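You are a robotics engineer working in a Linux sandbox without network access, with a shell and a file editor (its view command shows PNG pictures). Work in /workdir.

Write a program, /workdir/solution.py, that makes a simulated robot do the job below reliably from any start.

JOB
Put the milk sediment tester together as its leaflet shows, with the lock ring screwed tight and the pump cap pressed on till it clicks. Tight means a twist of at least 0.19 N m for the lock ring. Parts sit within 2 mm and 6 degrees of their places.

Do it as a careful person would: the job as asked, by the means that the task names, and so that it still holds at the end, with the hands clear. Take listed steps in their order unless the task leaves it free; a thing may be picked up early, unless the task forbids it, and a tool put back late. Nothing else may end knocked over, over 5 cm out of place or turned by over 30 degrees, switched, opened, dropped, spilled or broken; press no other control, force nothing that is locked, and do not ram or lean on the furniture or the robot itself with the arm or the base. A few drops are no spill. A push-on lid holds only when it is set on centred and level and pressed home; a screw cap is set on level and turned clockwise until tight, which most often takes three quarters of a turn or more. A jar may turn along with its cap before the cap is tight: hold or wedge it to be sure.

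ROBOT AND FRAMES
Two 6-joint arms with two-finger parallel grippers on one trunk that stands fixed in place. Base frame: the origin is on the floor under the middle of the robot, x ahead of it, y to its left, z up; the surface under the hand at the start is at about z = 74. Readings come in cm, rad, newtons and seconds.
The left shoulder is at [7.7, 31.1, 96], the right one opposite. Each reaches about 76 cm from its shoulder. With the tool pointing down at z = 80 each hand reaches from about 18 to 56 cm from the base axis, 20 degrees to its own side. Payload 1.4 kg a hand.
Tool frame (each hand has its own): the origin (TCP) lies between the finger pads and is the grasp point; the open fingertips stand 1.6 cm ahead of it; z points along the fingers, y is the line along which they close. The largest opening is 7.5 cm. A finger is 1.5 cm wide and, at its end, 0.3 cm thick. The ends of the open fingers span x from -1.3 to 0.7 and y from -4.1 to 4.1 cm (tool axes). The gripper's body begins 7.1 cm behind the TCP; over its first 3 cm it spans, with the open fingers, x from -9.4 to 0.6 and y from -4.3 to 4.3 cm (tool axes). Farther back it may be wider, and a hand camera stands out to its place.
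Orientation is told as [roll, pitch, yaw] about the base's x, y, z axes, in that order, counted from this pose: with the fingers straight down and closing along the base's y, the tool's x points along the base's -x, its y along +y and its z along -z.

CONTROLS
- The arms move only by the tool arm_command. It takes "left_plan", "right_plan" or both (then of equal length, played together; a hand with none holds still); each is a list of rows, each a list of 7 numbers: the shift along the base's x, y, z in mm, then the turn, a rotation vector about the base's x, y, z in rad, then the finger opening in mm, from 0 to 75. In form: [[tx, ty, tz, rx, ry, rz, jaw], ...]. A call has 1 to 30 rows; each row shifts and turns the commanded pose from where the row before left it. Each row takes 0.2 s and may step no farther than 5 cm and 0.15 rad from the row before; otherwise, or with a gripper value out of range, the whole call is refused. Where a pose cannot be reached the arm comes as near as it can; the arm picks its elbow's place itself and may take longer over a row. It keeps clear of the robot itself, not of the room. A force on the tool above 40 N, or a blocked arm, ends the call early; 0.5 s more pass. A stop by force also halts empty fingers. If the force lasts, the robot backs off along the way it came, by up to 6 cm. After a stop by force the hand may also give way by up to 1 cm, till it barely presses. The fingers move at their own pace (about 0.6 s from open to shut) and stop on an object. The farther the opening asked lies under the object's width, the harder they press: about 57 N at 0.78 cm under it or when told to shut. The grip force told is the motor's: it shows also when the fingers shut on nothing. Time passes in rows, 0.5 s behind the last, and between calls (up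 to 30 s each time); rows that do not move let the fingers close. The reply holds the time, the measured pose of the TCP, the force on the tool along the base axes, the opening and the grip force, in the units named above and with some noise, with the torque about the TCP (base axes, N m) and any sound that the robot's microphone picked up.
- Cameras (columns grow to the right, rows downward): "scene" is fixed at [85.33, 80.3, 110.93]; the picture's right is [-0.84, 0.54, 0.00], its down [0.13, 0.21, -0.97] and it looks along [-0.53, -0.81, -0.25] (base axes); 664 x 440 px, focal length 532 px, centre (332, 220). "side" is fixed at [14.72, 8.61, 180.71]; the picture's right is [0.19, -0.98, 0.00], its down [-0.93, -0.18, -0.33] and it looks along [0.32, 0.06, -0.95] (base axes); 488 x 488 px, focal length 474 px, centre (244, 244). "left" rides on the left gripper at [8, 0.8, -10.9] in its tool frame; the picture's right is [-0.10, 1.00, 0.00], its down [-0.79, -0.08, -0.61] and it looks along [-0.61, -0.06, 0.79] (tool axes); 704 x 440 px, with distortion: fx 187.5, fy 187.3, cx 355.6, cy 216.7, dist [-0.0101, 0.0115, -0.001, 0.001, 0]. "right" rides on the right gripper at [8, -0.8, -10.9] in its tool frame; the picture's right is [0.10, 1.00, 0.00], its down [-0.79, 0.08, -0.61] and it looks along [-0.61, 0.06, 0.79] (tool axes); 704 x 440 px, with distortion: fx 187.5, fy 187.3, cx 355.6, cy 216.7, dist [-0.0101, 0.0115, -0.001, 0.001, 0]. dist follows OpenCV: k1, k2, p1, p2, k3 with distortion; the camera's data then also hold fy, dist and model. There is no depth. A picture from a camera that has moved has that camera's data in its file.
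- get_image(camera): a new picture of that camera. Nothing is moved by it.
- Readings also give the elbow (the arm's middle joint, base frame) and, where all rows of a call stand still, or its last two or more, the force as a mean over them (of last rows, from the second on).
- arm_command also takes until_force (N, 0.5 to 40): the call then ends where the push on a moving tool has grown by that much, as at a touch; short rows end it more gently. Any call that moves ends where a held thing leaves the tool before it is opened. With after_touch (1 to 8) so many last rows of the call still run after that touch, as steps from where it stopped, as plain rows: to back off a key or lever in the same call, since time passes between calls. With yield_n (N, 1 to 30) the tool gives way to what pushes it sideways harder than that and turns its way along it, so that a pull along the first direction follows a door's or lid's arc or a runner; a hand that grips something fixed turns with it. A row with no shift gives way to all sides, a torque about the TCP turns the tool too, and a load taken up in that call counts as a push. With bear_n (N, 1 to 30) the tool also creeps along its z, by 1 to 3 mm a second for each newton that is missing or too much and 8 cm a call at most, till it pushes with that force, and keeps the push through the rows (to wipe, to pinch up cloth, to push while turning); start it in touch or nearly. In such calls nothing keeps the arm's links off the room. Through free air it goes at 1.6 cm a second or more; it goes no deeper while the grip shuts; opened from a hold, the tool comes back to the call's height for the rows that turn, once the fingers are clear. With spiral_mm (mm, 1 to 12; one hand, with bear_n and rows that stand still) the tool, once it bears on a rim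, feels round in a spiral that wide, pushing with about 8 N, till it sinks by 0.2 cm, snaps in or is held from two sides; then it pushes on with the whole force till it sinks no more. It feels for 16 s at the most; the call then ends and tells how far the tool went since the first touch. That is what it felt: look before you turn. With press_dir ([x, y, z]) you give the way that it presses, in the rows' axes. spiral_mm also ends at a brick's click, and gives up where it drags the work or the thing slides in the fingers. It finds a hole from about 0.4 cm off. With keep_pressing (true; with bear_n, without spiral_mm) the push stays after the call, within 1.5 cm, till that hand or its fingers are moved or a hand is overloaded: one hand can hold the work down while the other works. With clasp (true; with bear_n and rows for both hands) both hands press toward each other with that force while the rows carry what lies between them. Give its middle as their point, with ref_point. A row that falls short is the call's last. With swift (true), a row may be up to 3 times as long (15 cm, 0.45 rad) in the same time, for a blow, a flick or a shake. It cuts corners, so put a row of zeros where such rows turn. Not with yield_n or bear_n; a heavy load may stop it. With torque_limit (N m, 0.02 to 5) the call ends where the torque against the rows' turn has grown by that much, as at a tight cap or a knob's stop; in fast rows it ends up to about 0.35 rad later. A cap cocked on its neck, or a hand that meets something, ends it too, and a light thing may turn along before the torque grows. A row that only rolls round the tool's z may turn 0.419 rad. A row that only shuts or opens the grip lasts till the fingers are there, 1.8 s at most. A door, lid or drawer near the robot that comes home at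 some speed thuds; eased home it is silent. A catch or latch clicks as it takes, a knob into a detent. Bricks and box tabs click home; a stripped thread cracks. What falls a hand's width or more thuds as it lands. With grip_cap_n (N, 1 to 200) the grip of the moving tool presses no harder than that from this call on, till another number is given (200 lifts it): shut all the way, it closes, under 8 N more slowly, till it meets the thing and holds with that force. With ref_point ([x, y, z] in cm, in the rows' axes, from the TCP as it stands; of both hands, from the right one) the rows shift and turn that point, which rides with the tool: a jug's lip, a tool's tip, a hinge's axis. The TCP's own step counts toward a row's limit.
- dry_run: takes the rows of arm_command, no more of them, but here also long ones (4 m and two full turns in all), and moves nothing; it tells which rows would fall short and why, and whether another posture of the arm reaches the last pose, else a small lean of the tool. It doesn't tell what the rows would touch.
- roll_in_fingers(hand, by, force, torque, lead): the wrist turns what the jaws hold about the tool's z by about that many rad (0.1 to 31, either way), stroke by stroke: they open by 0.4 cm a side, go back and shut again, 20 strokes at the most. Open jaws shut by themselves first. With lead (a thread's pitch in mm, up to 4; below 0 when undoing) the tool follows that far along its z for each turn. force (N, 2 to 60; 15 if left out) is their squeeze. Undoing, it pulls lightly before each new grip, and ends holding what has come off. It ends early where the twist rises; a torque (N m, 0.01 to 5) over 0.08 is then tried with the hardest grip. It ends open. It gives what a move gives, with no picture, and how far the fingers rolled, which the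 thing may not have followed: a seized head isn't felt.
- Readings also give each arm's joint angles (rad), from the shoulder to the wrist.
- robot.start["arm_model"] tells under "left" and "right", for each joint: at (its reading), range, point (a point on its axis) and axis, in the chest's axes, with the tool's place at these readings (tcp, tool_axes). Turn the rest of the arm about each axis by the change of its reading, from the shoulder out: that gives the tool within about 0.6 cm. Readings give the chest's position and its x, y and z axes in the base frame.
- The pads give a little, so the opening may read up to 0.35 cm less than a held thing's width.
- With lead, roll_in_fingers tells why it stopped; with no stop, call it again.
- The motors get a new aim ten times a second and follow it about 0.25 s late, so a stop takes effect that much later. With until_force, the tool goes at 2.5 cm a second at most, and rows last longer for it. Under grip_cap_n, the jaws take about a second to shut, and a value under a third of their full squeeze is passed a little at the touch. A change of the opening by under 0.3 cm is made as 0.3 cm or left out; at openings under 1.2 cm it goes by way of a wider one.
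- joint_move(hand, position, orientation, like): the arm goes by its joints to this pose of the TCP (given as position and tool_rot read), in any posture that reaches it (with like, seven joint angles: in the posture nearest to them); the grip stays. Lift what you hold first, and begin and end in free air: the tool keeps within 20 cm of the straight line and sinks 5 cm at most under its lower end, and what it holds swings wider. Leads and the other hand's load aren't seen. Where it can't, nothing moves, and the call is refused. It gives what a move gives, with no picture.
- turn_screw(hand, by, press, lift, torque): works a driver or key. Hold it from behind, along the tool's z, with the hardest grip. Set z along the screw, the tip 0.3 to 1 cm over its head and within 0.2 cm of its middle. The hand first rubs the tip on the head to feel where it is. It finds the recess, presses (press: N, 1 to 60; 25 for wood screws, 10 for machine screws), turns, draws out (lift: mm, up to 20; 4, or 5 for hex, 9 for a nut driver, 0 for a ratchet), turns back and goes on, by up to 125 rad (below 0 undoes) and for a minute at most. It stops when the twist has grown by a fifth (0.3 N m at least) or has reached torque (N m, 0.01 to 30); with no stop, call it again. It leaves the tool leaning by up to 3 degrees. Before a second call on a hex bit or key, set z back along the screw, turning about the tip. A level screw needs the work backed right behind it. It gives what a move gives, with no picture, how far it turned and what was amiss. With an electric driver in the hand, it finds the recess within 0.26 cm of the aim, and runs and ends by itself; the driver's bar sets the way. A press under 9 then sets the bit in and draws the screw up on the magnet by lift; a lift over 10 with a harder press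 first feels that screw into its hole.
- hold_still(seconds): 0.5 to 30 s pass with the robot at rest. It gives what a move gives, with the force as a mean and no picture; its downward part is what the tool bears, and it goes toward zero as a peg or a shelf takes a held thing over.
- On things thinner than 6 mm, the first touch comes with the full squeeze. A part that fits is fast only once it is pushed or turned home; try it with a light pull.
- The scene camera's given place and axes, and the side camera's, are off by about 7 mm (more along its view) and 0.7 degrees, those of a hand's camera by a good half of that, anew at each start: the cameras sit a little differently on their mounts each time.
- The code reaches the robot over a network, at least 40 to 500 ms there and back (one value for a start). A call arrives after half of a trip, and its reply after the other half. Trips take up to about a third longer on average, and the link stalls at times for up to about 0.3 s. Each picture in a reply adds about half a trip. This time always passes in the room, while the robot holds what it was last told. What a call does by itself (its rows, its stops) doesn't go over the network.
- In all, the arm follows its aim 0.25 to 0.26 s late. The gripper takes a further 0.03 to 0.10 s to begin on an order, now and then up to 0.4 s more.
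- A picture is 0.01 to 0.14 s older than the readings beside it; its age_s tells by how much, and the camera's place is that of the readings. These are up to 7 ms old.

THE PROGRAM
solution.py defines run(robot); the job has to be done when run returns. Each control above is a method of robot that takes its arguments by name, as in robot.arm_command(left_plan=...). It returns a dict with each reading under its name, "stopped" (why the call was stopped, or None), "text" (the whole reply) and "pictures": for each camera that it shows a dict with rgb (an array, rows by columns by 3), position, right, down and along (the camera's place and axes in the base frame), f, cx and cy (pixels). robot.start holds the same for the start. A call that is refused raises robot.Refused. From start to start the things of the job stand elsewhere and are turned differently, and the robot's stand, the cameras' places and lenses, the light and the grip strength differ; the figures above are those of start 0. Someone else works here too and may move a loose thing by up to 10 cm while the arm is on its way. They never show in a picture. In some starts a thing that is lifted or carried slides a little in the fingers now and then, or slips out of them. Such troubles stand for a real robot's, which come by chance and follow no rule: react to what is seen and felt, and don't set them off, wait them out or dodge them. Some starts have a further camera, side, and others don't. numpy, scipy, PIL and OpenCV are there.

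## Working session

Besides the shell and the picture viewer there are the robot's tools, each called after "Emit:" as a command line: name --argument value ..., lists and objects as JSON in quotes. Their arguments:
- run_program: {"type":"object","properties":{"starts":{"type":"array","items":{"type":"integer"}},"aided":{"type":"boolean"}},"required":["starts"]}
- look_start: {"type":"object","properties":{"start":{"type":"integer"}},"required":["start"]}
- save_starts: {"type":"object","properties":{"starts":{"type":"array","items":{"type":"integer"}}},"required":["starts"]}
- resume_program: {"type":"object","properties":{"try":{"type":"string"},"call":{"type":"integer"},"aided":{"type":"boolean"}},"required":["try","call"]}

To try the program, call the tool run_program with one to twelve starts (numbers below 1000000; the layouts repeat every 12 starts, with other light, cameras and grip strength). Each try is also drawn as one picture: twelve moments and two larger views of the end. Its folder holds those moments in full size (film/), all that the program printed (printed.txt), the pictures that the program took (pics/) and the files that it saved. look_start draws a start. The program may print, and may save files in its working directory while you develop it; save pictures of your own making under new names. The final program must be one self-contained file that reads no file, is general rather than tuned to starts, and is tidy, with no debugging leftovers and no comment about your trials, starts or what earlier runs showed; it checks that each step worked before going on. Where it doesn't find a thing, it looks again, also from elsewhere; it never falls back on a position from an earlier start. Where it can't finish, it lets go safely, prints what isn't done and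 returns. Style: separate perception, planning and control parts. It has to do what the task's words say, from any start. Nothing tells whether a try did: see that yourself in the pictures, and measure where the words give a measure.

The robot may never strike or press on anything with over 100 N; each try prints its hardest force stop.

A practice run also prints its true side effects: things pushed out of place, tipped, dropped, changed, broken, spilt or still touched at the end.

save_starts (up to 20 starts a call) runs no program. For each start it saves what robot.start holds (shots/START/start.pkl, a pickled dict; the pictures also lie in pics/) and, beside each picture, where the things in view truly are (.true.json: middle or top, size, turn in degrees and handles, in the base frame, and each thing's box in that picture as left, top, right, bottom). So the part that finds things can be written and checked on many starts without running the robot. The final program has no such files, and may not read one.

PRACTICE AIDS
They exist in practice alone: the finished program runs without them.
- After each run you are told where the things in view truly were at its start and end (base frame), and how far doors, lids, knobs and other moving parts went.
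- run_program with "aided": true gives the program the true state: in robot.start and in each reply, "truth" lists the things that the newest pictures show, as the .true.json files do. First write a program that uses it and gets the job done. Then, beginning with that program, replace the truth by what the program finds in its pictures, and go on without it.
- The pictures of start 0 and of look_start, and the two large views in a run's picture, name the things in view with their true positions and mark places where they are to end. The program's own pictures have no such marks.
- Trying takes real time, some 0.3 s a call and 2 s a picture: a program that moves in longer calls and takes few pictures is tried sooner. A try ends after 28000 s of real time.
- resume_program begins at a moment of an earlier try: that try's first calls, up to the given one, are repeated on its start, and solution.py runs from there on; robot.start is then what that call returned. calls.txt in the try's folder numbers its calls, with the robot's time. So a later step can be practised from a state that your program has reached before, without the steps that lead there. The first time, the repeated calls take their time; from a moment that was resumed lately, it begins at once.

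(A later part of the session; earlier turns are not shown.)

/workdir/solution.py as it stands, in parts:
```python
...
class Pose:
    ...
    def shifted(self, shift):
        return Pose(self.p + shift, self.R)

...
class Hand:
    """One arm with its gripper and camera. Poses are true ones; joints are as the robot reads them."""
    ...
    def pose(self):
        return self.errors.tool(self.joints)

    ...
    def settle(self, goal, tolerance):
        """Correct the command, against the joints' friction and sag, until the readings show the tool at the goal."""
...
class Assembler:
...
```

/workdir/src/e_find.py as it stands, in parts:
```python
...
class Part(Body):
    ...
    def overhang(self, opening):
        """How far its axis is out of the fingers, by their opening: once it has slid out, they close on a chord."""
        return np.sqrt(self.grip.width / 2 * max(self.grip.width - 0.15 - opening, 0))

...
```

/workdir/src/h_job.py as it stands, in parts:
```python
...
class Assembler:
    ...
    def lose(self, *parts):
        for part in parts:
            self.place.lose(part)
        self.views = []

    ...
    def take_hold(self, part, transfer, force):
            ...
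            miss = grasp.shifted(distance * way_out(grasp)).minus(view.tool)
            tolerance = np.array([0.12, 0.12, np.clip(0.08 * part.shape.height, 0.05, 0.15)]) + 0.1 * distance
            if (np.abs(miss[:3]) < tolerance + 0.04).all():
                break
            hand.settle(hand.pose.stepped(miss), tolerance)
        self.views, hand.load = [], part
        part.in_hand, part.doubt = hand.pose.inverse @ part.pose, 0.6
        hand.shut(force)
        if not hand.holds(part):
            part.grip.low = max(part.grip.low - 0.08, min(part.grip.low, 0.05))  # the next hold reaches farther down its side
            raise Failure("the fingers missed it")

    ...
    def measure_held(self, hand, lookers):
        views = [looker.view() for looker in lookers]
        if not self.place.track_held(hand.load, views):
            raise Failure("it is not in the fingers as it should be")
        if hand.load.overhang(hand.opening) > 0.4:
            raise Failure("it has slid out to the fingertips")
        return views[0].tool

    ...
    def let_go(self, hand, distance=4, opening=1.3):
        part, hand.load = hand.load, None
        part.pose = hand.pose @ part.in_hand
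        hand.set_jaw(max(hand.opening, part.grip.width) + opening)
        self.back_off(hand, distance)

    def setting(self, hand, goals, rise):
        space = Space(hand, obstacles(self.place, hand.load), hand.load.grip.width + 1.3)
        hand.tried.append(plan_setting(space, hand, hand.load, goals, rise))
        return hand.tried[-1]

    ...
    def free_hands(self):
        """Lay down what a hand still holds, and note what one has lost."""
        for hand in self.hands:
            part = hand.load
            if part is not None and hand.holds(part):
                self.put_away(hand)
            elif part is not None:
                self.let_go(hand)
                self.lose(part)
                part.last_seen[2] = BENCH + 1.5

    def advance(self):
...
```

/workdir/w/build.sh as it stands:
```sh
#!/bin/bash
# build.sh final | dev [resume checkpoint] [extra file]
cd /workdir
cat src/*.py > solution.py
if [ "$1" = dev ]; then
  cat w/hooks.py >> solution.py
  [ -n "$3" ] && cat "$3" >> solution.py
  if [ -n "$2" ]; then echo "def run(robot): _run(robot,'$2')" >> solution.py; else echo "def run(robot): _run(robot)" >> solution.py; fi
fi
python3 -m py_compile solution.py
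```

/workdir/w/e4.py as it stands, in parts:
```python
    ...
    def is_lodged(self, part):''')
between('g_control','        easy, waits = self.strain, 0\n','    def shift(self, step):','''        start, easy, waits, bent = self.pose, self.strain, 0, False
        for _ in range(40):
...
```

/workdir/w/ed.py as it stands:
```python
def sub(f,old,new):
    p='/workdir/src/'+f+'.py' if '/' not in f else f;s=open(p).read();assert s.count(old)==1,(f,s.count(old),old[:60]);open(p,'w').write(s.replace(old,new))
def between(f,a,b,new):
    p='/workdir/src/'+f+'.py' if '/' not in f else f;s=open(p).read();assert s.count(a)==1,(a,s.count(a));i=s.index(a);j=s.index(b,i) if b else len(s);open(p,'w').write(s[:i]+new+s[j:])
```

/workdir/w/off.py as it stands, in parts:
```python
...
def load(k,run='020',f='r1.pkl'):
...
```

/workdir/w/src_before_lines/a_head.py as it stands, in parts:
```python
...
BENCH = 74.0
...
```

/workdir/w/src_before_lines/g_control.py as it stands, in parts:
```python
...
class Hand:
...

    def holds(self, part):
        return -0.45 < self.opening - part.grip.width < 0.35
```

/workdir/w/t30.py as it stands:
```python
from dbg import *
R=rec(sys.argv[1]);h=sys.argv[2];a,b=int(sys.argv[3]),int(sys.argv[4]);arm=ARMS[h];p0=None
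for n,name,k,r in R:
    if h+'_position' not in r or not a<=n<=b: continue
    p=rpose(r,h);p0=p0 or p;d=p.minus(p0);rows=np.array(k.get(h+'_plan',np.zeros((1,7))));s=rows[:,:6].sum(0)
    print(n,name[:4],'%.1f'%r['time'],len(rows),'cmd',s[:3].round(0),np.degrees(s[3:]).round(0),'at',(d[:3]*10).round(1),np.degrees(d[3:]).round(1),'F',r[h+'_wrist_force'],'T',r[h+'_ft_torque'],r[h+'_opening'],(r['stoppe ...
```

```bash
cd /workdir/w; export OMP_NUM_THREADS=1 OPENBLAS_NUM_THREADS=1; head -14 ../runs/057_start257/log.txt | cut -c1-170; python3 t30.py 057_start257 right 650 662 | cut -c1-170; python3 t30.py 056_start263 right 610 618 | cut -c1-170; for r in 056_start259:620:626 056_start259:660:666 056_start259:692:698 056_start252:0:0; do IFS=: read a b c <<< $r; echo $r; python3 t30.py $a right $b $c | cut -c1-190; done
```

```text
[637 1084s] ==== checkpoint pump
[637 1084s] PLAN pump cap cost 0.4 right hd -81 tilt 27 stage None
[643 1101s] #1 track pump cap True 1.03  est-true [ 0.4 -0.3 -0. ] tilt 89/89
[646 1106s] #2 track pump cap True 1.11  est-true [ 0.8 -0.6  0.2] tilt 88/89
[650 1111s] #3 track pump cap True 1.07  est-true [ 1.  -0.2  0.4] tilt 90/89
[656 1118s] #4 track pump cap True 1.12  est-true [ 0.5 -0.5  0.6] tilt 90/89
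[658 1123s] shut right 4.75
[659 1126s] STOP stopped in row 7 (right hand): the held thing left the tool; the commanded pose is now the
[659 1126s] pump cap: it slipped out of the fingers
[659 1126s] ==== checkpoint pump
[677 1172s] #5 search pump cap 2 1.19 [ 43.6  -23.83  76.45]  est-true [ 1.  -1.7  1.1] tilt 89/90
[677 1172s] ==== checkpoint pump
[677 1172s] PLAN pump cap cost 1.2 right hd -84 tilt 31 stage None
[683 1186s] #6 track pump cap True 1.00  est-true [ 1.7 -0.8 -0.5] tilt 90/90
651 arm_ 1113.1 3 cmd [ 1. -0.  2.] [ 1. -0.  0.] at [0. 0. 0.] [0. 0. 0.] F [-2.9, 0.0, 0.5] T [0.0, -0.02, 0.01] 6.29 
652 arm_ 1114.4 3 cmd [ 0. -2.  1.] [0. 0. 0.] at [ 0.  -0.9  0.8] [0.1 0.  0.2] F [-1.5, 0.8, 0.0] T [-0.01, -0.03, 0.0] 6.29 
653 arm_ 1115.7 3 cmd [ 0. -2.  1.] [0. 0. 0.] at [ 1.8 -2.   2.2] [ 0.1 -0.1  0.2] F [-2.1, 0.2, 0.2] T [-0.03, 0.02, -0.04] 6.29 
654 arm_ 1117.0 3 cmd [-1. -1. -1.] [0. 0. 0.] at [ 1.5 -3.7  1.9] [ 0.1 -0.2  0.2] F [0.5, 0.4, -0.8] T [0.01, -0.01, 0.03] 6.29 
655 hold 1118.2 1 cmd [0. 0. 0.] [0. 0. 0.] at [ 1.4 -3.9  1.8] [ 0.1 -0.2  0.1] F [-3.1, 1.4, 1.3] T [-0.02, -0.04, 0.01] 6.29 
657 arm_ 1121.7 5 cmd [0. 0. 0.] [0. 0. 0.] at [ 0.7 -4.4  1.3] [ 0.4 -0.2  0.2] F [-0.7, 0.0, -0.3] T [0.02, 0.02, -0.02] 4.75 
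658 hold 1122.9 1 cmd [0. 0. 0.] [0. 0. 0.] at [ 0.7 -4.4  1.3] [ 0.4 -0.2  0.2] F [0.6, -0.6, 0.0] T [0.05, 0.01, -0.03] 4.75 
659 arm_ 1126.1 8 cmd [ 0. -0. 30.] [ 0. -0. -0.] at [-1.1 -1.  33.1] [ 1.5  0.5 -0.1] F [-2.5, -0.2, 4.0] T [0.04, -0.05, 0.05] 1.8 stopped in row 7 (right hand): the he
660 arm_ 1129.2 3 cmd [0. 0. 0.] [0. 0. 0.] at [-0.9  0.7 35.7] [ 2.2  0.4 -0.2] F [0.1, -0.3, 0.0] T [0.02, 0.03, 0.0] 6.14 
661 hold 1130.4 1 cmd [0. 0. 0.] [0. 0. 0.] at [-0.9  0.7 35.7] [ 2.2  0.4 -0.2] F [1.7, 0.1, 0.3] T [0.0, 0.0, 0.01] 6.14 
662 arm_ 1131.6 3 cmd [ 0.  0. 10.] [0. 0. 0.] at [-3.4 -1.6 37.7] [1.3 0.9 0.1] F [-0.6, 0.5, -1.0] T [0.02, -0.02, -0.05] 6.14 
610 hold 999.2 1 cmd [0. 0. 0.] [0. 0. 0.] at [0. 0. 0.] [0. 0. 0.] F [0.0, 0.9, 0.3] T [-0.03, -0.01, -0.03] 6.38 
612 arm_ 1002.8 5 cmd [0. 0. 0.] [0. 0. 0.] at [-0.8  0.2 -1.3] [ 0.4  0.4 -0.1] F [-0.4, 0.0, 0.2] T [0.04, 0.04, 0.01] 4.76 
613 hold 1003.9 1 cmd [0. 0. 0.] [0. 0. 0.] at [-0.8  0.2 -1.3] [ 0.4  0.4 -0.1] F [-0.7, -0.2, 0.7] T [-0.01, 0.02, -0.02] 4.76 
614 arm_ 1006.2 8 cmd [ 0.  0. 30.] [ 0. -0.  0.] at [-2.7 -0.4 22.8] [ 0.1  0.9 -0. ] F [-0.5, -0.6, -0.8] T [-0.05, 0.0, -0.01] 4.56 
616 arm_ 1012.2 22 cmd [ 57. 189. 311.] [ 91. -46. -27.] at [ 57.2 186.  328.2] [ 91.9 -30.5 -37.5] F [0.6, 0.2, -0.8] T [-0.05, -0.01, -0.02] 4.45 
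617 arm_ 1014.7 9 cmd [  -3.    4. -124.] [ 1. -1.  1.] at [ 53.1 190.7 213.8] [ 94.2 -30.5 -35.9] F [-0.3, 0.0, 0.7] T [0.02, 0.07, -0.02] 4.45 
618 arm_ 1019.1 1 cmd [0. 0. 0.] [0. 0. 0.] at [ 52.9 190.7 213.5] [ 94.2 -30.5 -35.9] F [0.1, -0.4, 1.3] T [-0.03, 0.07, -0.06] 4.45 
056_start259:620:626
621 arm_ 1005.6 5 cmd [0. 0. 0.] [0. 0. 0.] at [0. 0. 0.] [0. 0. 0.] F [0.7, 0.2, 0.3] T [0.03, 0.04, -0.02] 4.68 
622 hold 1006.7 1 cmd [0. 0. 0.] [0. 0. 0.] at [0. 0. 0.] [0. 0. 0.] F [1.4, 0.0, 1.0] T [0.01, 0.03, 0.0] 4.68 
623 arm_ 1008.9 8 cmd [ 0.  0. 30.] [ 0. -0.  0.] at [-2.8 -1.1 23.2] [-0.1  0.5  0. ] F [-1.1, 0.1, -1.3] T [-0.01, -0.03, -0.02] 4.68 
625 arm_ 1012.4 7 cmd [-30.   3.  70.] [ 0.  0. -0.] at [-30.6  -0.9  94.8] [-0.1  0.7 -0. ] F [-5.2, -1.8, -0.3] T [0.0, -0.03, 0.01] 3.0 stopped in row 6 (right hand): the held thing left 
626 arm_ 1013.9 3 cmd [0. 0. 0.] [0. 0. 0.] at [-30.3  -0.1  94.8] [-0.1  0.6  0.1] F [-0.6, -0.1, -0.3] T [-0.05, -0.01, 0.01] 6.08 
056_start259:660:666
661 arm_ 1086.6 5 cmd [0. 0. 0.] [0. 0. 0.] at [0. 0. 0.] [0. 0. 0.] F [0.0, 1.2, 1.5] T [0.07, -0.03, 0.03] 4.76 
662 hold 1087.7 1 cmd [0. 0. 0.] [0. 0. 0.] at [0. 0. 0.] [0. 0. 0.] F [0.2, -0.4, -0.1] T [0.04, 0.01, 0.01] 4.76 
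663 arm_ 1089.9 8 cmd [ 0.  0. 30.] [ 0. -0. -0.] at [-3.1  0.1 23.9] [0.1 0.7 0. ] F [0.4, 0.7, -1.6] T [-0.05, 0.0, 0.06] 4.76 
665 arm_ 1093.0 23 cmd [ 64. 325. 260.] [ 71. -79. -37.] at [51.9 96.5 98.7] [ 11.3 -35.3 -19.3] F [0.5, -1.2, -2.0] T [-0.1, -0.04, 0.02] 3.67 stopped in row 8 (right hand): the held thing 
666 arm_ 1094.4 3 cmd [0. 0. 0.] [0. 0. 0.] at [51.8 95.6 98.4] [ 11.2 -35.2 -19.3] F [0.0, -0.3, -0.1] T [0.0, -0.03, -0.01] 6.04 
056_start259:692:698
693 arm_ 1152.8 5 cmd [0. 0. 0.] [0. 0. 0.] at [0. 0. 0.] [0. 0. 0.] F [0.4, 1.7, 1.5] T [0.05, 0.07, -0.02] 4.72 
694 hold 1153.9 1 cmd [0. 0. 0.] [0. 0. 0.] at [0. 0. 0.] [0. 0. 0.] F [0.9, 0.7, 1.0] T [0.04, 0.05, -0.03] 4.72 
695 arm_ 1156.2 8 cmd [ 0. -0. 30.] [ 0. -0.  0.] at [-4.1  0.4 22.1] [ 0.1  0.8 -0.1] F [0.0, -0.6, -1.3] T [-0.05, -0.02, -0.04] 4.72 
697 arm_ 1161.9 22 cmd [ 18. 361. 259.] [ 88. -36.  -2.] at [ 17.8 358.3 280. ] [ 88.5 -22.6 -18.4] F [1.6, -0.1, 0.2] T [-0.02, 0.0, -0.03] 4.72 
698 arm_ 1163.9 7 cmd [ -4.   7. -69.] [ 1. -1.  1.] at [ 11.8 365.  218.8] [ 90.6 -23.  -15.9] F [-0.3, -0.7, -0.6] T [-0.03, 0.01, -0.03] 4.72 
056_start252:0:0
```

```bash
cd /workdir/w; ./build.sh dev /workdir/runs/056_start263/ck_596.pkl
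```

```text
(no output)
```

Emit:
resume_program --try "056_start263" --call 596 --aided true

```text
start 263: the program ran to its end; ended at 1116 s after 83 calls; force stops 0; side effects: none; picture: runs/058_start263/film.png
truly, at the start (base frame, cm): drain insert middle [44.4, -13.7, 75.1], turned -4.0 degrees; sieve disc middle [48.3, 4.4, 76.4], turned -99.0 degrees; seal ring middle [45.6, 16.2, 74.7], turned -143.0 degrees; filter pad middle [43.0, 4.0, 76.4], turned -90.0 degrees; tester barrel middle [32.7, -16.6, 79.0], turned -69.0 degrees; lock ring middle [64.5, 0.3, 76.2], turned -144.0 degrees; pump cap middle [60.5, -15.4, 76.4], turned -94.0 degrees; test sample middle [39.0, 41.0, 78.0], turned -90.0 degrees; test sample middle [39.0, 48.5, 78.0], turned -90.0 degrees; test sample middle [39.0, 33.5, 78.0], turned -90.0 degrees; test sample middle [46.5, 41.0, 78.0], turned -90.0 degrees; test sample middle [46.5, 48.5, 78.0], turned -90.0 degrees; test sample middle [46.5, 33.5, 78.0], turned -90.0 degrees; test sample middle [54.0, 48.5, 78.0], turned -90.0 degrees; test sample middle [54.0, 33.5, 78.0], turned -90.0 degrees; test sample middle [61.5, 41.0, 78.0], turned -90.0 degrees
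truly, at the end (base frame, cm): drain insert middle [52.0, -10.0, 80.9], turned -6.0 degrees; sieve disc middle [52.0, -10.0, 82.2], turned 157.0 degrees; seal ring middle [52.0, -10.0, 82.8], turned -158.0 degrees; filter pad middle [52.1, -10.0, 82.9], turned -99.0 degrees; tester barrel middle [51.9, -10.0, 88.1], turned -57.0 degrees; lock ring middle [52.0, -10.0, 82.3], turned -155.0 degrees; pump cap middle [51.9, -10.0, 96.0], turned -150.0 degrees; test sample middle [39.0, 33.5, 78.0], turned -90.0 degrees; test sample middle [39.0, 41.0, 78.0], turned -90.0 degrees; test sample middle [46.5, 33.5, 78.0], turned -90.0 degrees; test sample middle [39.0, 48.5, 78.0], turned -90.0 degrees; test sample middle [46.5, 41.0, 78.0], turned -90.0 degrees; test sample middle [46.5, 48.5, 78.0], turned -90.0 degrees; test sample middle [54.0, 33.5, 78.0], turned -90.0 degrees; clamp knob middle [46.0, -52.5, 75.1], turned -90.0 degrees; test sample middle [54.0, 48.5, 78.0], turned -90.0 degrees
[679] The tester is assembled.
[679] TRUE off drai [0 0 0] siev [0 0 0] seal [0 0 0] filt [1 0 0] test [-1  0  0] lock [0 0 0] pump [-1  0 -1]
[679] END real 61s cpu 20s stack 7
```

```bash
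cd /workdir; cat runs/058_start263/log.txt | cut -c1-170
```

```text
[596 973s] ==== checkpoint pump
[596 973s] PLAN pump cap cost 0.7 right hd -264 tilt 24 stage None
[603 988s] #1 track pump cap True 1.04  est-true [-0.4 -1.   0.4] tilt 90/89
[607 994s] #2 track pump cap True 1.11  est-true [ 0.5 -0.3  0.9] tilt 89/89
[611 999s] #3 track pump cap True 1.18  est-true [ 0.3 -1.1  0.4] tilt 90/89
[613 1004s] shut right 4.77
[615 1006s] #4 held pump c 0.91 off [ -65.6 -205.6 -136.7] tilt 98.0/105  est-true [-0.1 -0.   6. ] tilt 98/105 in hand [ 0.42 -0.04  1.51]
[623 1027s] top merit 0.56
[625 1027s] #5 held pump c 1.16 off [-1.4  3.2 39.7] tilt 6.6/6 true off [ 1.   7.  39.4] in hand [0.38 0.04 1.62]
[629 1032s] #6 held pump c 1.13 off [ 0.6  1.7 39.4] tilt 0.5/0 true off [ 0.   2.  39.4] in hand [0.39 0.02 1.62]
[636 1040s] #7 held pump c 0.97 off [ 1.4  0.5 14.1] tilt 0.5/0 true off [ 1.   1.  14.4] in hand [0.41 0.02 1.59]
[645 1050s] #8 held pump c 0.94 off [1.7 0.6 0.9] tilt 0.7/0 true off [1.  1.  1.4] in hand [0.39 0.01 1.59]
[652 1059s] #9 held pump c 1.10 off [1.6 0.1 0.6] tilt 0.1/0 true off [1.  1.  0.4] in hand [0.39 0.01 1.59]
[652 1059s] ==== checkpoint pumpF
[661 1083s] #10 track pump cap True 1.05  est-true [ 0.5 -0.2 -0.8] tilt 0/0
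[664 1087s] #11 track pump cap True 1.06  est-true [ 0.4  0.2 -0.3] tilt 0/0
[667 1091s] #12 track pump cap True 1.02  est-true [-0.4  0.5  0.1] tilt 0/0
[669 1096s] shut right 4.7
[672 1102s] heard: snap
[679 1116s] The tester is assembled.
[679 1116s] TRUE off drai [0 0 0] siev [0 0 0] seal [0 0 0] filt [1 0 0] test [-1  0  0] lock [0 0 0] pump [-1  0 -1]
[679 1116s] END real 61s cpu 20s stack 7
```

```bash
cd /workdir/w; cat > x_shallow.py <<'E'
_th=Assembler.take_hold;_once=[1]
def _shallow(self,part,transfer,force):
    if _once and _once.pop():
        sh=Hand.shut
        def shut(h,f):
            Hand.shut=sh;h.settle(h.pose.shifted(-1.6*h.pose.axis),(0.08,0.08,0.08));sh(h,f)
        Hand.shut=shut
    _th(self,part,transfer,force)
Assembler.take_hold=_shallow
E
./build.sh dev /workdir/runs/056_start253/ck_$(grep -a "checkpoint pump$" ../runs/056_start253/log.txt | tail -1 | sed 's/\[\([0-9]*\) .*/\1/').pkl w/x_shallow.py; grep -a "checkpoint pump\|PLAN pump" ../runs/056_start253/log.txt; tail -1 ../solution.py
```

```text
[607 955s] ==== checkpoint pump
[607 955s] PLAN pump cap cost 5.8 right hd -38 tilt 7 stage [ 46.06 -25.95  76.45]
[638 1012s] ==== checkpoint pump
[638 1012s] PLAN pump cap cost 0.4 right hd -90 tilt 28 stage None
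[647 1032s] ==== checkpoint pump
[647 1032s] PLAN pump cap cost 1.4 right hd -91 tilt 17 stage None
[702 1112s] ==== checkpoint pumpF
def run(robot): _run(robot,'/workdir/runs/056_start253/ck_647.pkl')
```

Emit:
resume_program --try "056_start253" --call 647 --aided true

```text
start 253: the program ran to its end; ended at 1228 s after 116 calls; force stops 0; side effects: none; picture: runs/059_start253/film.png
truly, at the start (base frame, cm): drain insert middle [59.1, -1.9, 75.1], turned -39.0 degrees; sieve disc middle [47.6, 3.7, 76.1], turned -89.0 degrees; seal ring middle [52.9, 21.4, 74.7], turned 105.0 degrees; filter pad middle [43.5, 3.3, 76.4], turned -90.0 degrees; tester barrel middle [49.5, -38.9, 79.0], turned -114.0 degrees; lock ring middle [38.6, -16.5, 76.2], turned 27.0 degrees; pump cap middle [51.9, -27.7, 76.4], turned -38.0 degrees; test sample middle [39.0, 41.0, 78.0], turned -90.0 degrees; test sample middle [39.0, 48.5, 78.0], turned -90.0 degrees; test sample middle [39.0, 33.5, 78.0], turned -90.0 degrees; test sample middle [46.5, 41.0, 78.0], turned -90.0 degrees; test sample middle [46.5, 48.5, 78.0], turned -90.0 degrees; test sample middle [46.5, 33.5, 78.0], turned -90.0 degrees; rubber stopper middle [37.8, -60.5, 75.9], turned -90.0 degrees; rubber stopper middle [37.8, -66.5, 75.9], turned -90.0 degrees; rubber stopper middle [43.0, -60.5, 75.9], turned -90.0 degrees
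truly, at the end (base frame, cm): drain insert middle [52.0, -10.0, 80.9], turned -22.0 degrees; sieve disc middle [52.1, -9.9, 82.2], turned -70.0 degrees; seal ring middle [52.0, -9.9, 82.8], turned 56.0 degrees; filter pad middle [52.0, -9.9, 82.9], turned -94.0 degrees; tester barrel middle [52.0, -10.0, 88.1], turned -69.0 degrees; lock ring middle [52.0, -10.0, 82.3], turned 56.0 degrees; pump cap middle [52.0, -10.0, 96.0], turned -178.0 degrees; test sample middle [39.0, 33.5, 78.0], turned -90.0 degrees; test sample middle [39.0, 41.0, 78.0], turned -90.0 degrees; test sample middle [46.5, 33.5, 78.0], turned -90.0 degrees; test sample middle [39.0, 48.5, 78.0], turned -90.0 degrees; test sample middle [46.5, 41.0, 78.0], turned -90.0 degrees; test sample middle [46.5, 48.5, 78.0], turned -90.0 degrees; test sample middle [54.0, 33.5, 78.0], turned -90.0 degrees; clamp knob middle [46.0, -52.5, 75.1], turned -90.0 degrees; test sample middle [54.0, 48.5, 78.0], turned -90.0 degrees
[657] pump cap: it slipped out of the fingers
[763] The tester is assembled.
[763] TRUE off drai [0 0 0] siev [1 1 0] seal [0 1 0] filt [0 1 0] test [0 0 0] lock [0 0 0] pump [ 0  0 -1]
[763] END real 90s cpu 21s stack 7
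```

```bash
cd /workdir; cat runs/059_start253/log.txt | cut -c1-170;  sed -n '/607 955s/,/647 1032s/p' runs/056_start253/log.txt | cut -c1-170
```

```text
[647 1032s] ==== checkpoint pump
[647 1032s] PLAN pump cap cost 1.4 right hd -91 tilt 17 stage None
[650 1037s] #1 track pump cap True 1.07  est-true [ 1.4 -0.1 -0.2] tilt 89/89
[653 1042s] #2 track pump cap True 1.16  est-true [ 1.3 -0.4  0.7] tilt 89/89
[656 1046s] #3 track pump cap True 1.18  est-true [ 1.5 -0.6  0.5] tilt 90/89
[657 1048s] pump cap: it slipped out of the fingers
[657 1048s] ==== checkpoint pump
[675 1091s] #4 search pump cap 2 1.25 [ 47.33 -25.71  76.36]  est-true [ 1.4 -0.7  0.8] tilt 88/89
[675 1091s] ==== checkpoint pump
[675 1091s] PLAN pump cap cost 1.7 right hd -91 tilt 31 stage None
[681 1104s] #5 track pump cap True 1.07  est-true [ 2.1 -0.1  0.4] tilt 89/89
[685 1109s] #6 track pump cap True 1.16  est-true [2.3 0.2 0.4] tilt 89/89
[689 1114s] #7 track pump cap True 1.11  est-true [ 2.2 -0.1  0.6] tilt 89/89
[692 1116s] #8 track pump cap True 1.09  est-true [ 2.1 -0.   1. ] tilt 89/89
[697 1122s] #9 track pump cap True 1.08  est-true [ 2.2 -0.1  1. ] tilt 89/89
[699 1126s] shut right 4.8
[701 1128s] #10 held pump c 1.07 off [ -45.4 -157.1 -126.8] tilt 90.2/90  est-true [1.6 0.4 1.6] tilt 90/90 in hand [0.56 0.01 1.3 ]
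[708 1144s] top merit 0.57
[710 1144s] #11 held pump c 1.15 off [ 1.8  0.7 42.2] tilt 0.7/1 true off [ 0.   1.  42.4] in hand [0.47 0.06 1.42]
[717 1153s] #12 held pump c 1.10 off [-0.5  0.2 15.2] tilt 0.4/1 true off [-2.   1.  15.4] in hand [0.5  0.06 1.36]
[729 1166s] #13 held pump c 1.16 off [0.6 0.3 0.8] tilt 0.7/1 true off [-1.   1.   1.4] in hand [0.5  0.05 1.4 ]
[736 1175s] #14 held pump c 1.17 off [0.9 0.2 0.6] tilt 0.3/0 true off [0.  1.  0.4] in hand [0.5  0.05 1.4 ]
[736 1175s] ==== checkpoint pumpF
[744 1195s] #15 track pump cap True 1.08  est-true [ 0.7 -0.6 -0.1] tilt 0/0
[747 1199s] #16 track pump cap True 0.99  est-true [ 0.8 -0.6  0.1] tilt 0/0
[751 1204s] #17 track pump cap True 1.00  est-true [ 0.  -0.   0.4] tilt 0/0
[753 1209s] shut right 4.7
[756 1214s] heard: snap
[763 1228s] The tester is assembled.
[763 1228s] TRUE off drai [0 0 0] siev [1 1 0] seal [0 1 0] filt [0 1 0] test [0 0 0] lock [0 0 0] pump [ 0  0 -1]
[763 1228s] END real 90s cpu 21s stack 7
[607 955s] ==== checkpoint pump
[607 955s] PLAN pump cap cost 5.8 right hd -38 tilt 7 stage [ 46.06 -25.95  76.45]
[613 973s] #77 track pump cap True 1.25  est-true [ 1.7  0.5 -0.5] tilt 90/89
[616 977s] #78 track pump cap True 1.27  est-true [ 1.8  0.4 -0.4] tilt 90/89
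[619 981s] #79 track pump cap True 1.23  est-true [1.5 0.4 0.6] tilt 89/89
[625 988s] #80 track pump cap True 1.26  est-true [1.8 0.6 0.2] tilt 89/89
[627 992s] shut right 4.78
[629 994s] #81 held pump c 1.20 off [  29.3 -202.  -134. ] tilt 88.0/89  est-true [1.1 0.9 1. ] tilt 88/89 in hand [-5.44  0.01  0.9 ]
[631 1001s] #82 held pump c 1.22 off [ -59.1 -162.6 -121.7] tilt 91.2/91  est-true [ 0.6 -2.1  0. ] tilt 91/91 in hand [-5.46  0.01  0.9 ]
[633 1004s] #83 held pump c 1.27 off [ -57.6 -160.1 -142.1] tilt 90.4/90  est-true [ 0.6 -1.7  0.2] tilt 90/90 in hand [-5.45  0.01  0.91]
[638 1012s] ==== checkpoint pump
[638 1012s] PLAN pump cap cost 0.4 right hd -90 tilt 28 stage None
[645 1027s] #84 track pump cap True 1.04  est-true [ 1.8 -0.1  0.3] tilt 89/89
[647 1032s] pump cap: it lies otherwise than it seemed
```

```bash
cd /workdir/w; sed -i 's/Hand.shut=sh;h.settle(h.pose.shifted(-1.6\*h.pose.axis),(0.08,0.08,0.08));sh(h,f)/Hand.shut=sh;l,h.load=h.load,None;h.settle(h.pose.shifted(-1.6*h.pose.axis),(0.08,0.08,0.08));h.load=l;sh(h,f)/' x_shallow.py; ./build.sh dev /workdir/runs/056_start253/ck_647.pkl w/x_shallow.py
```

```text
(no output)
```

Emit:
resume_program --try "056_start253" --call 647 --aided true

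```text
start 253: the program ran to its end; ended at 1240 s after 128 calls; force stops 0; side effects: none; picture: runs/060_start253/film.png
truly, at the start (base frame, cm): drain insert middle [59.1, -1.9, 75.1], turned -39.0 degrees; sieve disc middle [47.6, 3.7, 76.1], turned -89.0 degrees; seal ring middle [52.9, 21.4, 74.7], turned 105.0 degrees; filter pad middle [43.5, 3.3, 76.4], turned -90.0 degrees; tester barrel middle [49.5, -38.9, 79.0], turned -114.0 degrees; lock ring middle [38.6, -16.5, 76.2], turned 27.0 degrees; pump cap middle [51.9, -27.7, 76.4], turned -38.0 degrees; test sample middle [39.0, 41.0, 78.0], turned -90.0 degrees; test sample middle [39.0, 48.5, 78.0], turned -90.0 degrees; test sample middle [39.0, 33.5, 78.0], turned -90.0 degrees; test sample middle [46.5, 41.0, 78.0], turned -90.0 degrees; test sample middle [46.5, 48.5, 78.0], turned -90.0 degrees; test sample middle [46.5, 33.5, 78.0], turned -90.0 degrees; rubber stopper middle [37.8, -60.5, 75.9], turned -90.0 degrees; rubber stopper middle [37.8, -66.5, 75.9], turned -90.0 degrees; rubber stopper middle [43.0, -60.5, 75.9], turned -90.0 degrees
truly, at the end (base frame, cm): filter pad middle [52.0, -9.9, 82.9], turned -94.0 degrees; tester barrel middle [52.0, -10.0, 88.1], turned -69.0 degrees; lock ring middle [52.0, -10.0, 82.3], turned 56.0 degrees; pump cap middle [52.0, -10.0, 96.0], turned -178.0 degrees; test sample middle [39.0, 33.5, 78.0], turned -90.0 degrees; test sample middle [39.0, 41.0, 78.0], turned -90.0 degrees; test sample middle [46.5, 33.5, 78.0], turned -90.0 degrees; test sample middle [39.0, 48.5, 78.0], turned -90.0 degrees; test sample middle [46.5, 41.0, 78.0], turned -90.0 degrees; test sample middle [46.5, 48.5, 78.0], turned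 -90.0 degrees; test sample middle [54.0, 33.5, 78.0], turned -90.0 degrees; clamp knob middle [46.0, -52.5, 75.1], turned -90.0 degrees; test sample middle [54.0, 48.5, 78.0], turned -90.0 degrees; rubber stopper middle [37.8, -60.5, 75.9], turned -90.0 degrees; rubber stopper middle [43.0, -60.5, 75.9], turned -90.0 degrees; test sample middle [61.5, 41.0, 78.0], turned -90.0 degrees
[675] pump cap: the fingers missed it
[775] The tester is assembled.
[775] TRUE off drai [0 0 0] siev [1 1 0] seal [0 1 0] filt [0 1 0] test [0 0 0] lock [0 0 0] pump [ 0  0 -1]
[775] END real 93s cpu 19s stack 7
```

```bash
cd /workdir; cat runs/060_start253/log.txt | cut -c1-170
```

```text
[647 1032s] ==== checkpoint pump
[647 1032s] PLAN pump cap cost 1.4 right hd -91 tilt 17 stage None
[650 1037s] #1 track pump cap True 1.05  est-true [ 1.3 -0.  -0.2] tilt 89/89
[653 1041s] #2 track pump cap True 1.17  est-true [ 1.5 -0.3  0.5] tilt 90/89
[658 1048s] #3 track pump cap True 1.11  est-true [ 1.5 -0.7  0.8] tilt 90/89
[665 1055s] #4 track pump cap True 1.11  est-true [ 1.6 -0.7  0.9] tilt 90/89
[670 1061s] #5 track pump cap True 1.12  est-true [ 1.6 -0.7  0.9] tilt 90/89
[675 1069s] shut right 4.35
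[675 1069s] pump cap: the fingers missed it
[675 1069s] ==== checkpoint pump
[691 1108s] #6 search pump cap 2 1.22 [ 47.28 -25.83  76.5 ]  est-true [ 0.7 -1.8  2.4] tilt 88/89
[691 1108s] ==== checkpoint pump
[691 1108s] PLAN pump cap cost 1.7 right hd -91 tilt 32 stage None
[697 1121s] #7 track pump cap True 1.00  est-true [ 2.1 -0.4  0.3] tilt 88/89
[701 1126s] #8 track pump cap True 1.11  est-true [ 2.4 -0.5  0.3] tilt 88/89
[706 1132s] #9 track pump cap True 1.20  est-true [ 2.2 -0.2  1. ] tilt 89/89
[712 1139s] #10 track pump cap True 1.15  est-true [ 2.1 -0.4  1. ] tilt 89/89
[714 1143s] shut right 4.75
[716 1145s] #11 held pump c 1.23 off [ -47.  -157.  -128.5] tilt 89.9/90  est-true [2.1 0.5 1.1] tilt 90/90 in hand [ 0.69 -0.02  1.32]
[723 1161s] top merit 0.69
[725 1161s] #12 held pump c 1.28 off [ 0.9  0.8 42.1] tilt 0.6/1 true off [-1.   1.  42.4] in hand [0.62 0.03 1.4 ]
[733 1171s] #13 held pump c 1.24 off [ 0.8  0.9 14.5] tilt 0.6/1 true off [-1.   1.  14.4] in hand [0.63 0.02 1.39]
[742 1181s] #14 held pump c 1.24 off [0.9 0.4 0.7] tilt 0.8/1 true off [-1.   1.   1.4] in hand [0.61 0.04 1.41]
[749 1189s] #15 held pump c 1.16 off [ 0.5 -0.3  0.7] tilt 0.3/0 true off [-1.   0.   0.4] in hand [0.61 0.04 1.41]
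[749 1189s] ==== checkpoint pumpF
[757 1208s] #16 track pump cap True 1.07  est-true [1.4 0.  0. ] tilt 0/0
[760 1212s] #17 track pump cap True 1.07  est-true [ 1.5 -0.   0.1] tilt 0/0
[763 1216s] #18 track pump cap True 1.01  est-true [0.8 0.4 0.4] tilt 0/0
[765 1220s] shut right 4.7
[768 1226s] heard: snap
[775 1240s] The tester is assembled.
[775 1240s] TRUE off drai [0 0 0] siev [1 1 0] seal [0 1 0] filt [0 1 0] test [0 0 0] lock [0 0 0] pump [ 0  0 -1]
[775 1240s] END real 93s cpu 19s stack 7
```

```bash
cd /workdir/w; python3 - <<'E'
from ed import *
sub('g_control','return -0.45 < self.opening - part.grip.width < 0.35','return -0.8 < self.opening - part.grip.width < 0.35')
sub('g_control','''    def holds(self, part):
''','''    def holds_by_tips(self, part):
        return part.overhang(self.opening) > 0.4

    def holds(self, part):
''')
sub('h_job','''        if not hand.holds(part):
            part.grip.low = max(part.grip.low - 0.08, min(part.grip.low, 0.05))  # the next hold reaches farther down its side
''','''        if not hand.holds(part) or hand.holds_by_tips(part):
            self.drop_hold(hand)
            part.grip.low = max(part.grip.low - 0.08, min(part.grip.low, 0.05))  # the next hold reaches farther down its side
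''')
sub('h_job','if hand.load.overhang(hand.opening) > 0.4:','if hand.holds_by_tips(hand.load):')
sub('h_job','''            elif part is not None:
                self.let_go(hand)
                self.lose(part)
                part.last_seen[2] = BENCH + 1.5
''','''            elif part is not None:
                self.drop_hold(hand)
''')
sub('h_job','''    def setting(self, hand, goals, rise):''','''    def drop_hold(self, hand):
        """Open a hand that has lost or missed its part."""
        part = hand.load
        self.let_go(hand)
        self.lose(part)
        part.last_seen[2] = BENCH + 1.5

    def setting(self, hand, goals, rise):''')
E
grep -n "drop_hold" -B3 -A3 ../src/h_job.py | head -60
cat >> x_shallow.py <<'E'
_tips=Hand.holds_by_tips;_o2=[1]
Hand.holds_by_tips=lambda h,p: False if _o2 and _o2.pop() else _tips(h,p)
E
./build.sh dev /workdir/runs/056_start253/ck_647.pkl w/x_shallow.py
```

```text
149-        part.in_hand, part.doubt = hand.pose.inverse @ part.pose, 0.6
150-        hand.shut(force)
151-        if not hand.holds(part) or hand.holds_by_tips(part):
152:            self.drop_hold(hand)
153-            part.grip.low = max(part.grip.low - 0.08, min(part.grip.low, 0.05))  # the next hold reaches farther down its side
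154-            raise Failure("the fingers missed it")
155-
--
176-        hand.set_jaw(max(hand.opening, part.grip.width) + opening)
177-        self.back_off(hand, distance)
178-
179:    def drop_hold(self, hand):
180-        """Open a hand that has lost or missed its part."""
181-        part = hand.load
182-        self.let_go(hand)
--
405-            if part is not None and hand.holds(part):
406-                self.put_away(hand)
407-            elif part is not None:
408:                self.drop_hold(hand)
409-
410-    def advance(self):
411-        """Take the next step, from whatever state the work is in."""
```

Emit:
resume_program --try "056_start253" --call 647 --aided true

```text
start 253: the program ran to its end; ended at 1234 s after 117 calls; force stops 0; side effects: none; picture: runs/061_start253/film.png
truly, at the start (base frame, cm): drain insert middle [59.1, -1.9, 75.1], turned -39.0 degrees; sieve disc middle [47.6, 3.7, 76.1], turned -89.0 degrees; seal ring middle [52.9, 21.4, 74.7], turned 105.0 degrees; filter pad middle [43.5, 3.3, 76.4], turned -90.0 degrees; tester barrel middle [49.5, -38.9, 79.0], turned -114.0 degrees; lock ring middle [38.6, -16.5, 76.2], turned 27.0 degrees; pump cap middle [51.9, -27.7, 76.4], turned -38.0 degrees; test sample middle [39.0, 41.0, 78.0], turned -90.0 degrees; test sample middle [39.0, 48.5, 78.0], turned -90.0 degrees; test sample middle [39.0, 33.5, 78.0], turned -90.0 degrees; test sample middle [46.5, 41.0, 78.0], turned -90.0 degrees; test sample middle [46.5, 48.5, 78.0], turned -90.0 degrees; test sample middle [46.5, 33.5, 78.0], turned -90.0 degrees; rubber stopper middle [37.8, -60.5, 75.9], turned -90.0 degrees; rubber stopper middle [37.8, -66.5, 75.9], turned -90.0 degrees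; rubber stopper middle [43.0, -60.5, 75.9], turned -90.0 degrees
truly, at the end (base frame, cm): filter pad middle [52.0, -9.9, 82.9], turned -94.0 degrees; tester barrel middle [51.9, -9.9, 88.1], turned -68.0 degrees; lock ring middle [52.0, -10.0, 82.3], turned 56.0 degrees; pump cap middle [51.9, -9.9, 96.0], turned -42.0 degrees; test sample middle [39.0, 33.5, 78.0], turned -90.0 degrees; test sample middle [39.0, 41.0, 78.0], turned -90.0 degrees; test sample middle [46.5, 33.5, 78.0], turned -90.0 degrees; test sample middle [39.0, 48.5, 78.0], turned -90.0 degrees; test sample middle [46.5, 41.0, 78.0], turned -90.0 degrees; test sample middle [46.5, 48.5, 78.0], turned -90.0 degrees; test sample middle [54.0, 33.5, 78.0], turned -90.0 degrees; clamp knob middle [46.0, -52.5, 75.1], turned -90.0 degrees; test sample middle [54.0, 48.5, 78.0], turned -90.0 degrees; rubber stopper middle [37.8, -60.5, 75.9], turned -90.0 degrees; rubber stopper middle [43.0, -60.5, 75.9], turned -90.0 degrees; test sample middle [61.5, 41.0, 78.0], turned -90.0 degrees
[671] pump cap: it slipped out of the fingers
[764] The tester is assembled.
[764] TRUE off drai [0 0 0] siev [1 1 0] seal [0 1 0] filt [0 1 0] test [-1  1  0] lock [0 0 0] pump [-1  1 -1]
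[764] END real 99s cpu 23s stack 7
```

```bash
cd /workdir; cat runs/061_start253/log.txt | cut -c1-170
```

```text
[647 1032s] ==== checkpoint pump
[647 1032s] PLAN pump cap cost 1.4 right hd -91 tilt 17 stage None
[650 1037s] #1 track pump cap True 1.08  est-true [ 1.2 -0.2 -0.1] tilt 89/89
[653 1042s] #2 track pump cap True 1.18  est-true [ 1.4 -0.3  0.5] tilt 89/89
[658 1048s] #3 track pump cap True 1.10  est-true [ 1.5 -0.7  0.8] tilt 90/89
[663 1053s] #4 track pump cap True 1.12  est-true [ 1.5 -0.7  0.9] tilt 90/89
[666 1056s] #5 track pump cap True 1.12  est-true [ 1.5 -0.7  0.8] tilt 90/89
[670 1064s] shut right 4.12
[671 1066s] STOP stopped in row 5 (right hand): the held thing left the tool; the commanded pose is now the
[671 1066s] pump cap: it slipped out of the fingers
[671 1066s] ==== checkpoint pump
[687 1105s] #6 search pump cap 2 1.20 [ 41.69 -25.5   76.52]  est-true [ 0.7 -1.5  2.1] tilt 89/89
[687 1105s] ==== checkpoint pump
[687 1105s] PLAN pump cap cost 0.6 right hd -93 tilt 27 stage None
[692 1119s] #7 track pump cap True 1.04  est-true [ 1.7 -0.2  0.5] tilt 88/89
[696 1124s] #8 track pump cap True 1.13  est-true [ 1.9 -0.1 -0. ] tilt 90/89
[700 1129s] #9 track pump cap True 1.11  est-true [ 2.1 -0.2  1. ] tilt 89/89
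[702 1133s] shut right 4.72
[704 1136s] #10 held pump c 1.07 off [-103.7 -154.4 -129.7] tilt 90.9/90  est-true [ 2.3 -0.9  0.2] tilt 91/90 in hand [ 0.5  -0.03  1.11]
[710 1151s] top merit 0.70
[712 1151s] #11 held pump c 1.13 off [ 0.4 -1.2 42.6] tilt 0.8/1 true off [-1.  -1.  42.4] in hand [ 0.46 -0.03  1.12]
[719 1159s] #12 held pump c 1.09 off [-0.1  0.6 15.3] tilt 1.0/1 true off [-1.   1.  15.4] in hand [ 0.47 -0.03  1.11]
[729 1170s] #13 held pump c 1.12 off [0.5 0.3 0.9] tilt 1.0/1 true off [-1.   0.   1.4] in hand [ 0.47 -0.02  1.12]
[736 1179s] #14 held pump c 1.15 off [0.5 0.2 0.6] tilt 0.1/0 true off [-1.   1.   0.4] in hand [ 0.47 -0.02  1.12]
[736 1179s] ==== checkpoint pumpF
[744 1200s] #15 track pump cap True 1.10  est-true [ 1.6 -0.7 -0.3] tilt 0/0
[748 1205s] #16 track pump cap True 1.06  est-true [ 1.5 -0.7 -0.1] tilt 0/0
[752 1210s] #17 track pump cap True 1.00  est-true [ 0.7 -0.2  0.3] tilt 0/0
[754 1214s] shut right 4.65
[757 1220s] heard: snap
[764 1234s] The tester is assembled.
[764 1234s] TRUE off drai [0 0 0] siev [1 1 0] seal [0 1 0] filt [0 1 0] test [-1  1  0] lock [0 0 0] pump [-1  1 -1]
[764 1234s] END real 99s cpu 23s stack 7
```

```bash
cd /workdir; cat w/build.sh; ls src; wc -l src/*; ls runs | tail -5
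```

```text
#!/bin/bash
# build.sh final | dev [resume checkpoint] [extra file]
cd /workdir
cat src/*.py > solution.py
if [ "$1" = dev ]; then
  cat w/hooks.py >> solution.py
  [ -n "$3" ] && cat "$3" >> solution.py
  if [ -n "$2" ]; then echo "def run(robot): _run(robot,'$2')" >> solution.py; else echo "def run(robot): _run(robot)" >> solution.py; fi
fi
python3 -m py_compile solution.py
a_head.py
b_models.py
c_percept.py
d_calib.py
e_find.py
e_state.py
f_plan.py
g_control.py
h_job.py
   154 src/a_head.py
   365 src/b_models.py
   243 src/c_percept.py
   177 src/d_calib.py
   313 src/e_find.py
   238 src/e_state.py
   372 src/f_plan.py
   213 src/g_control.py
   467 src/h_job.py
  2542 total
057_start257
058_start263
059_start253
060_start253
061_start253
```

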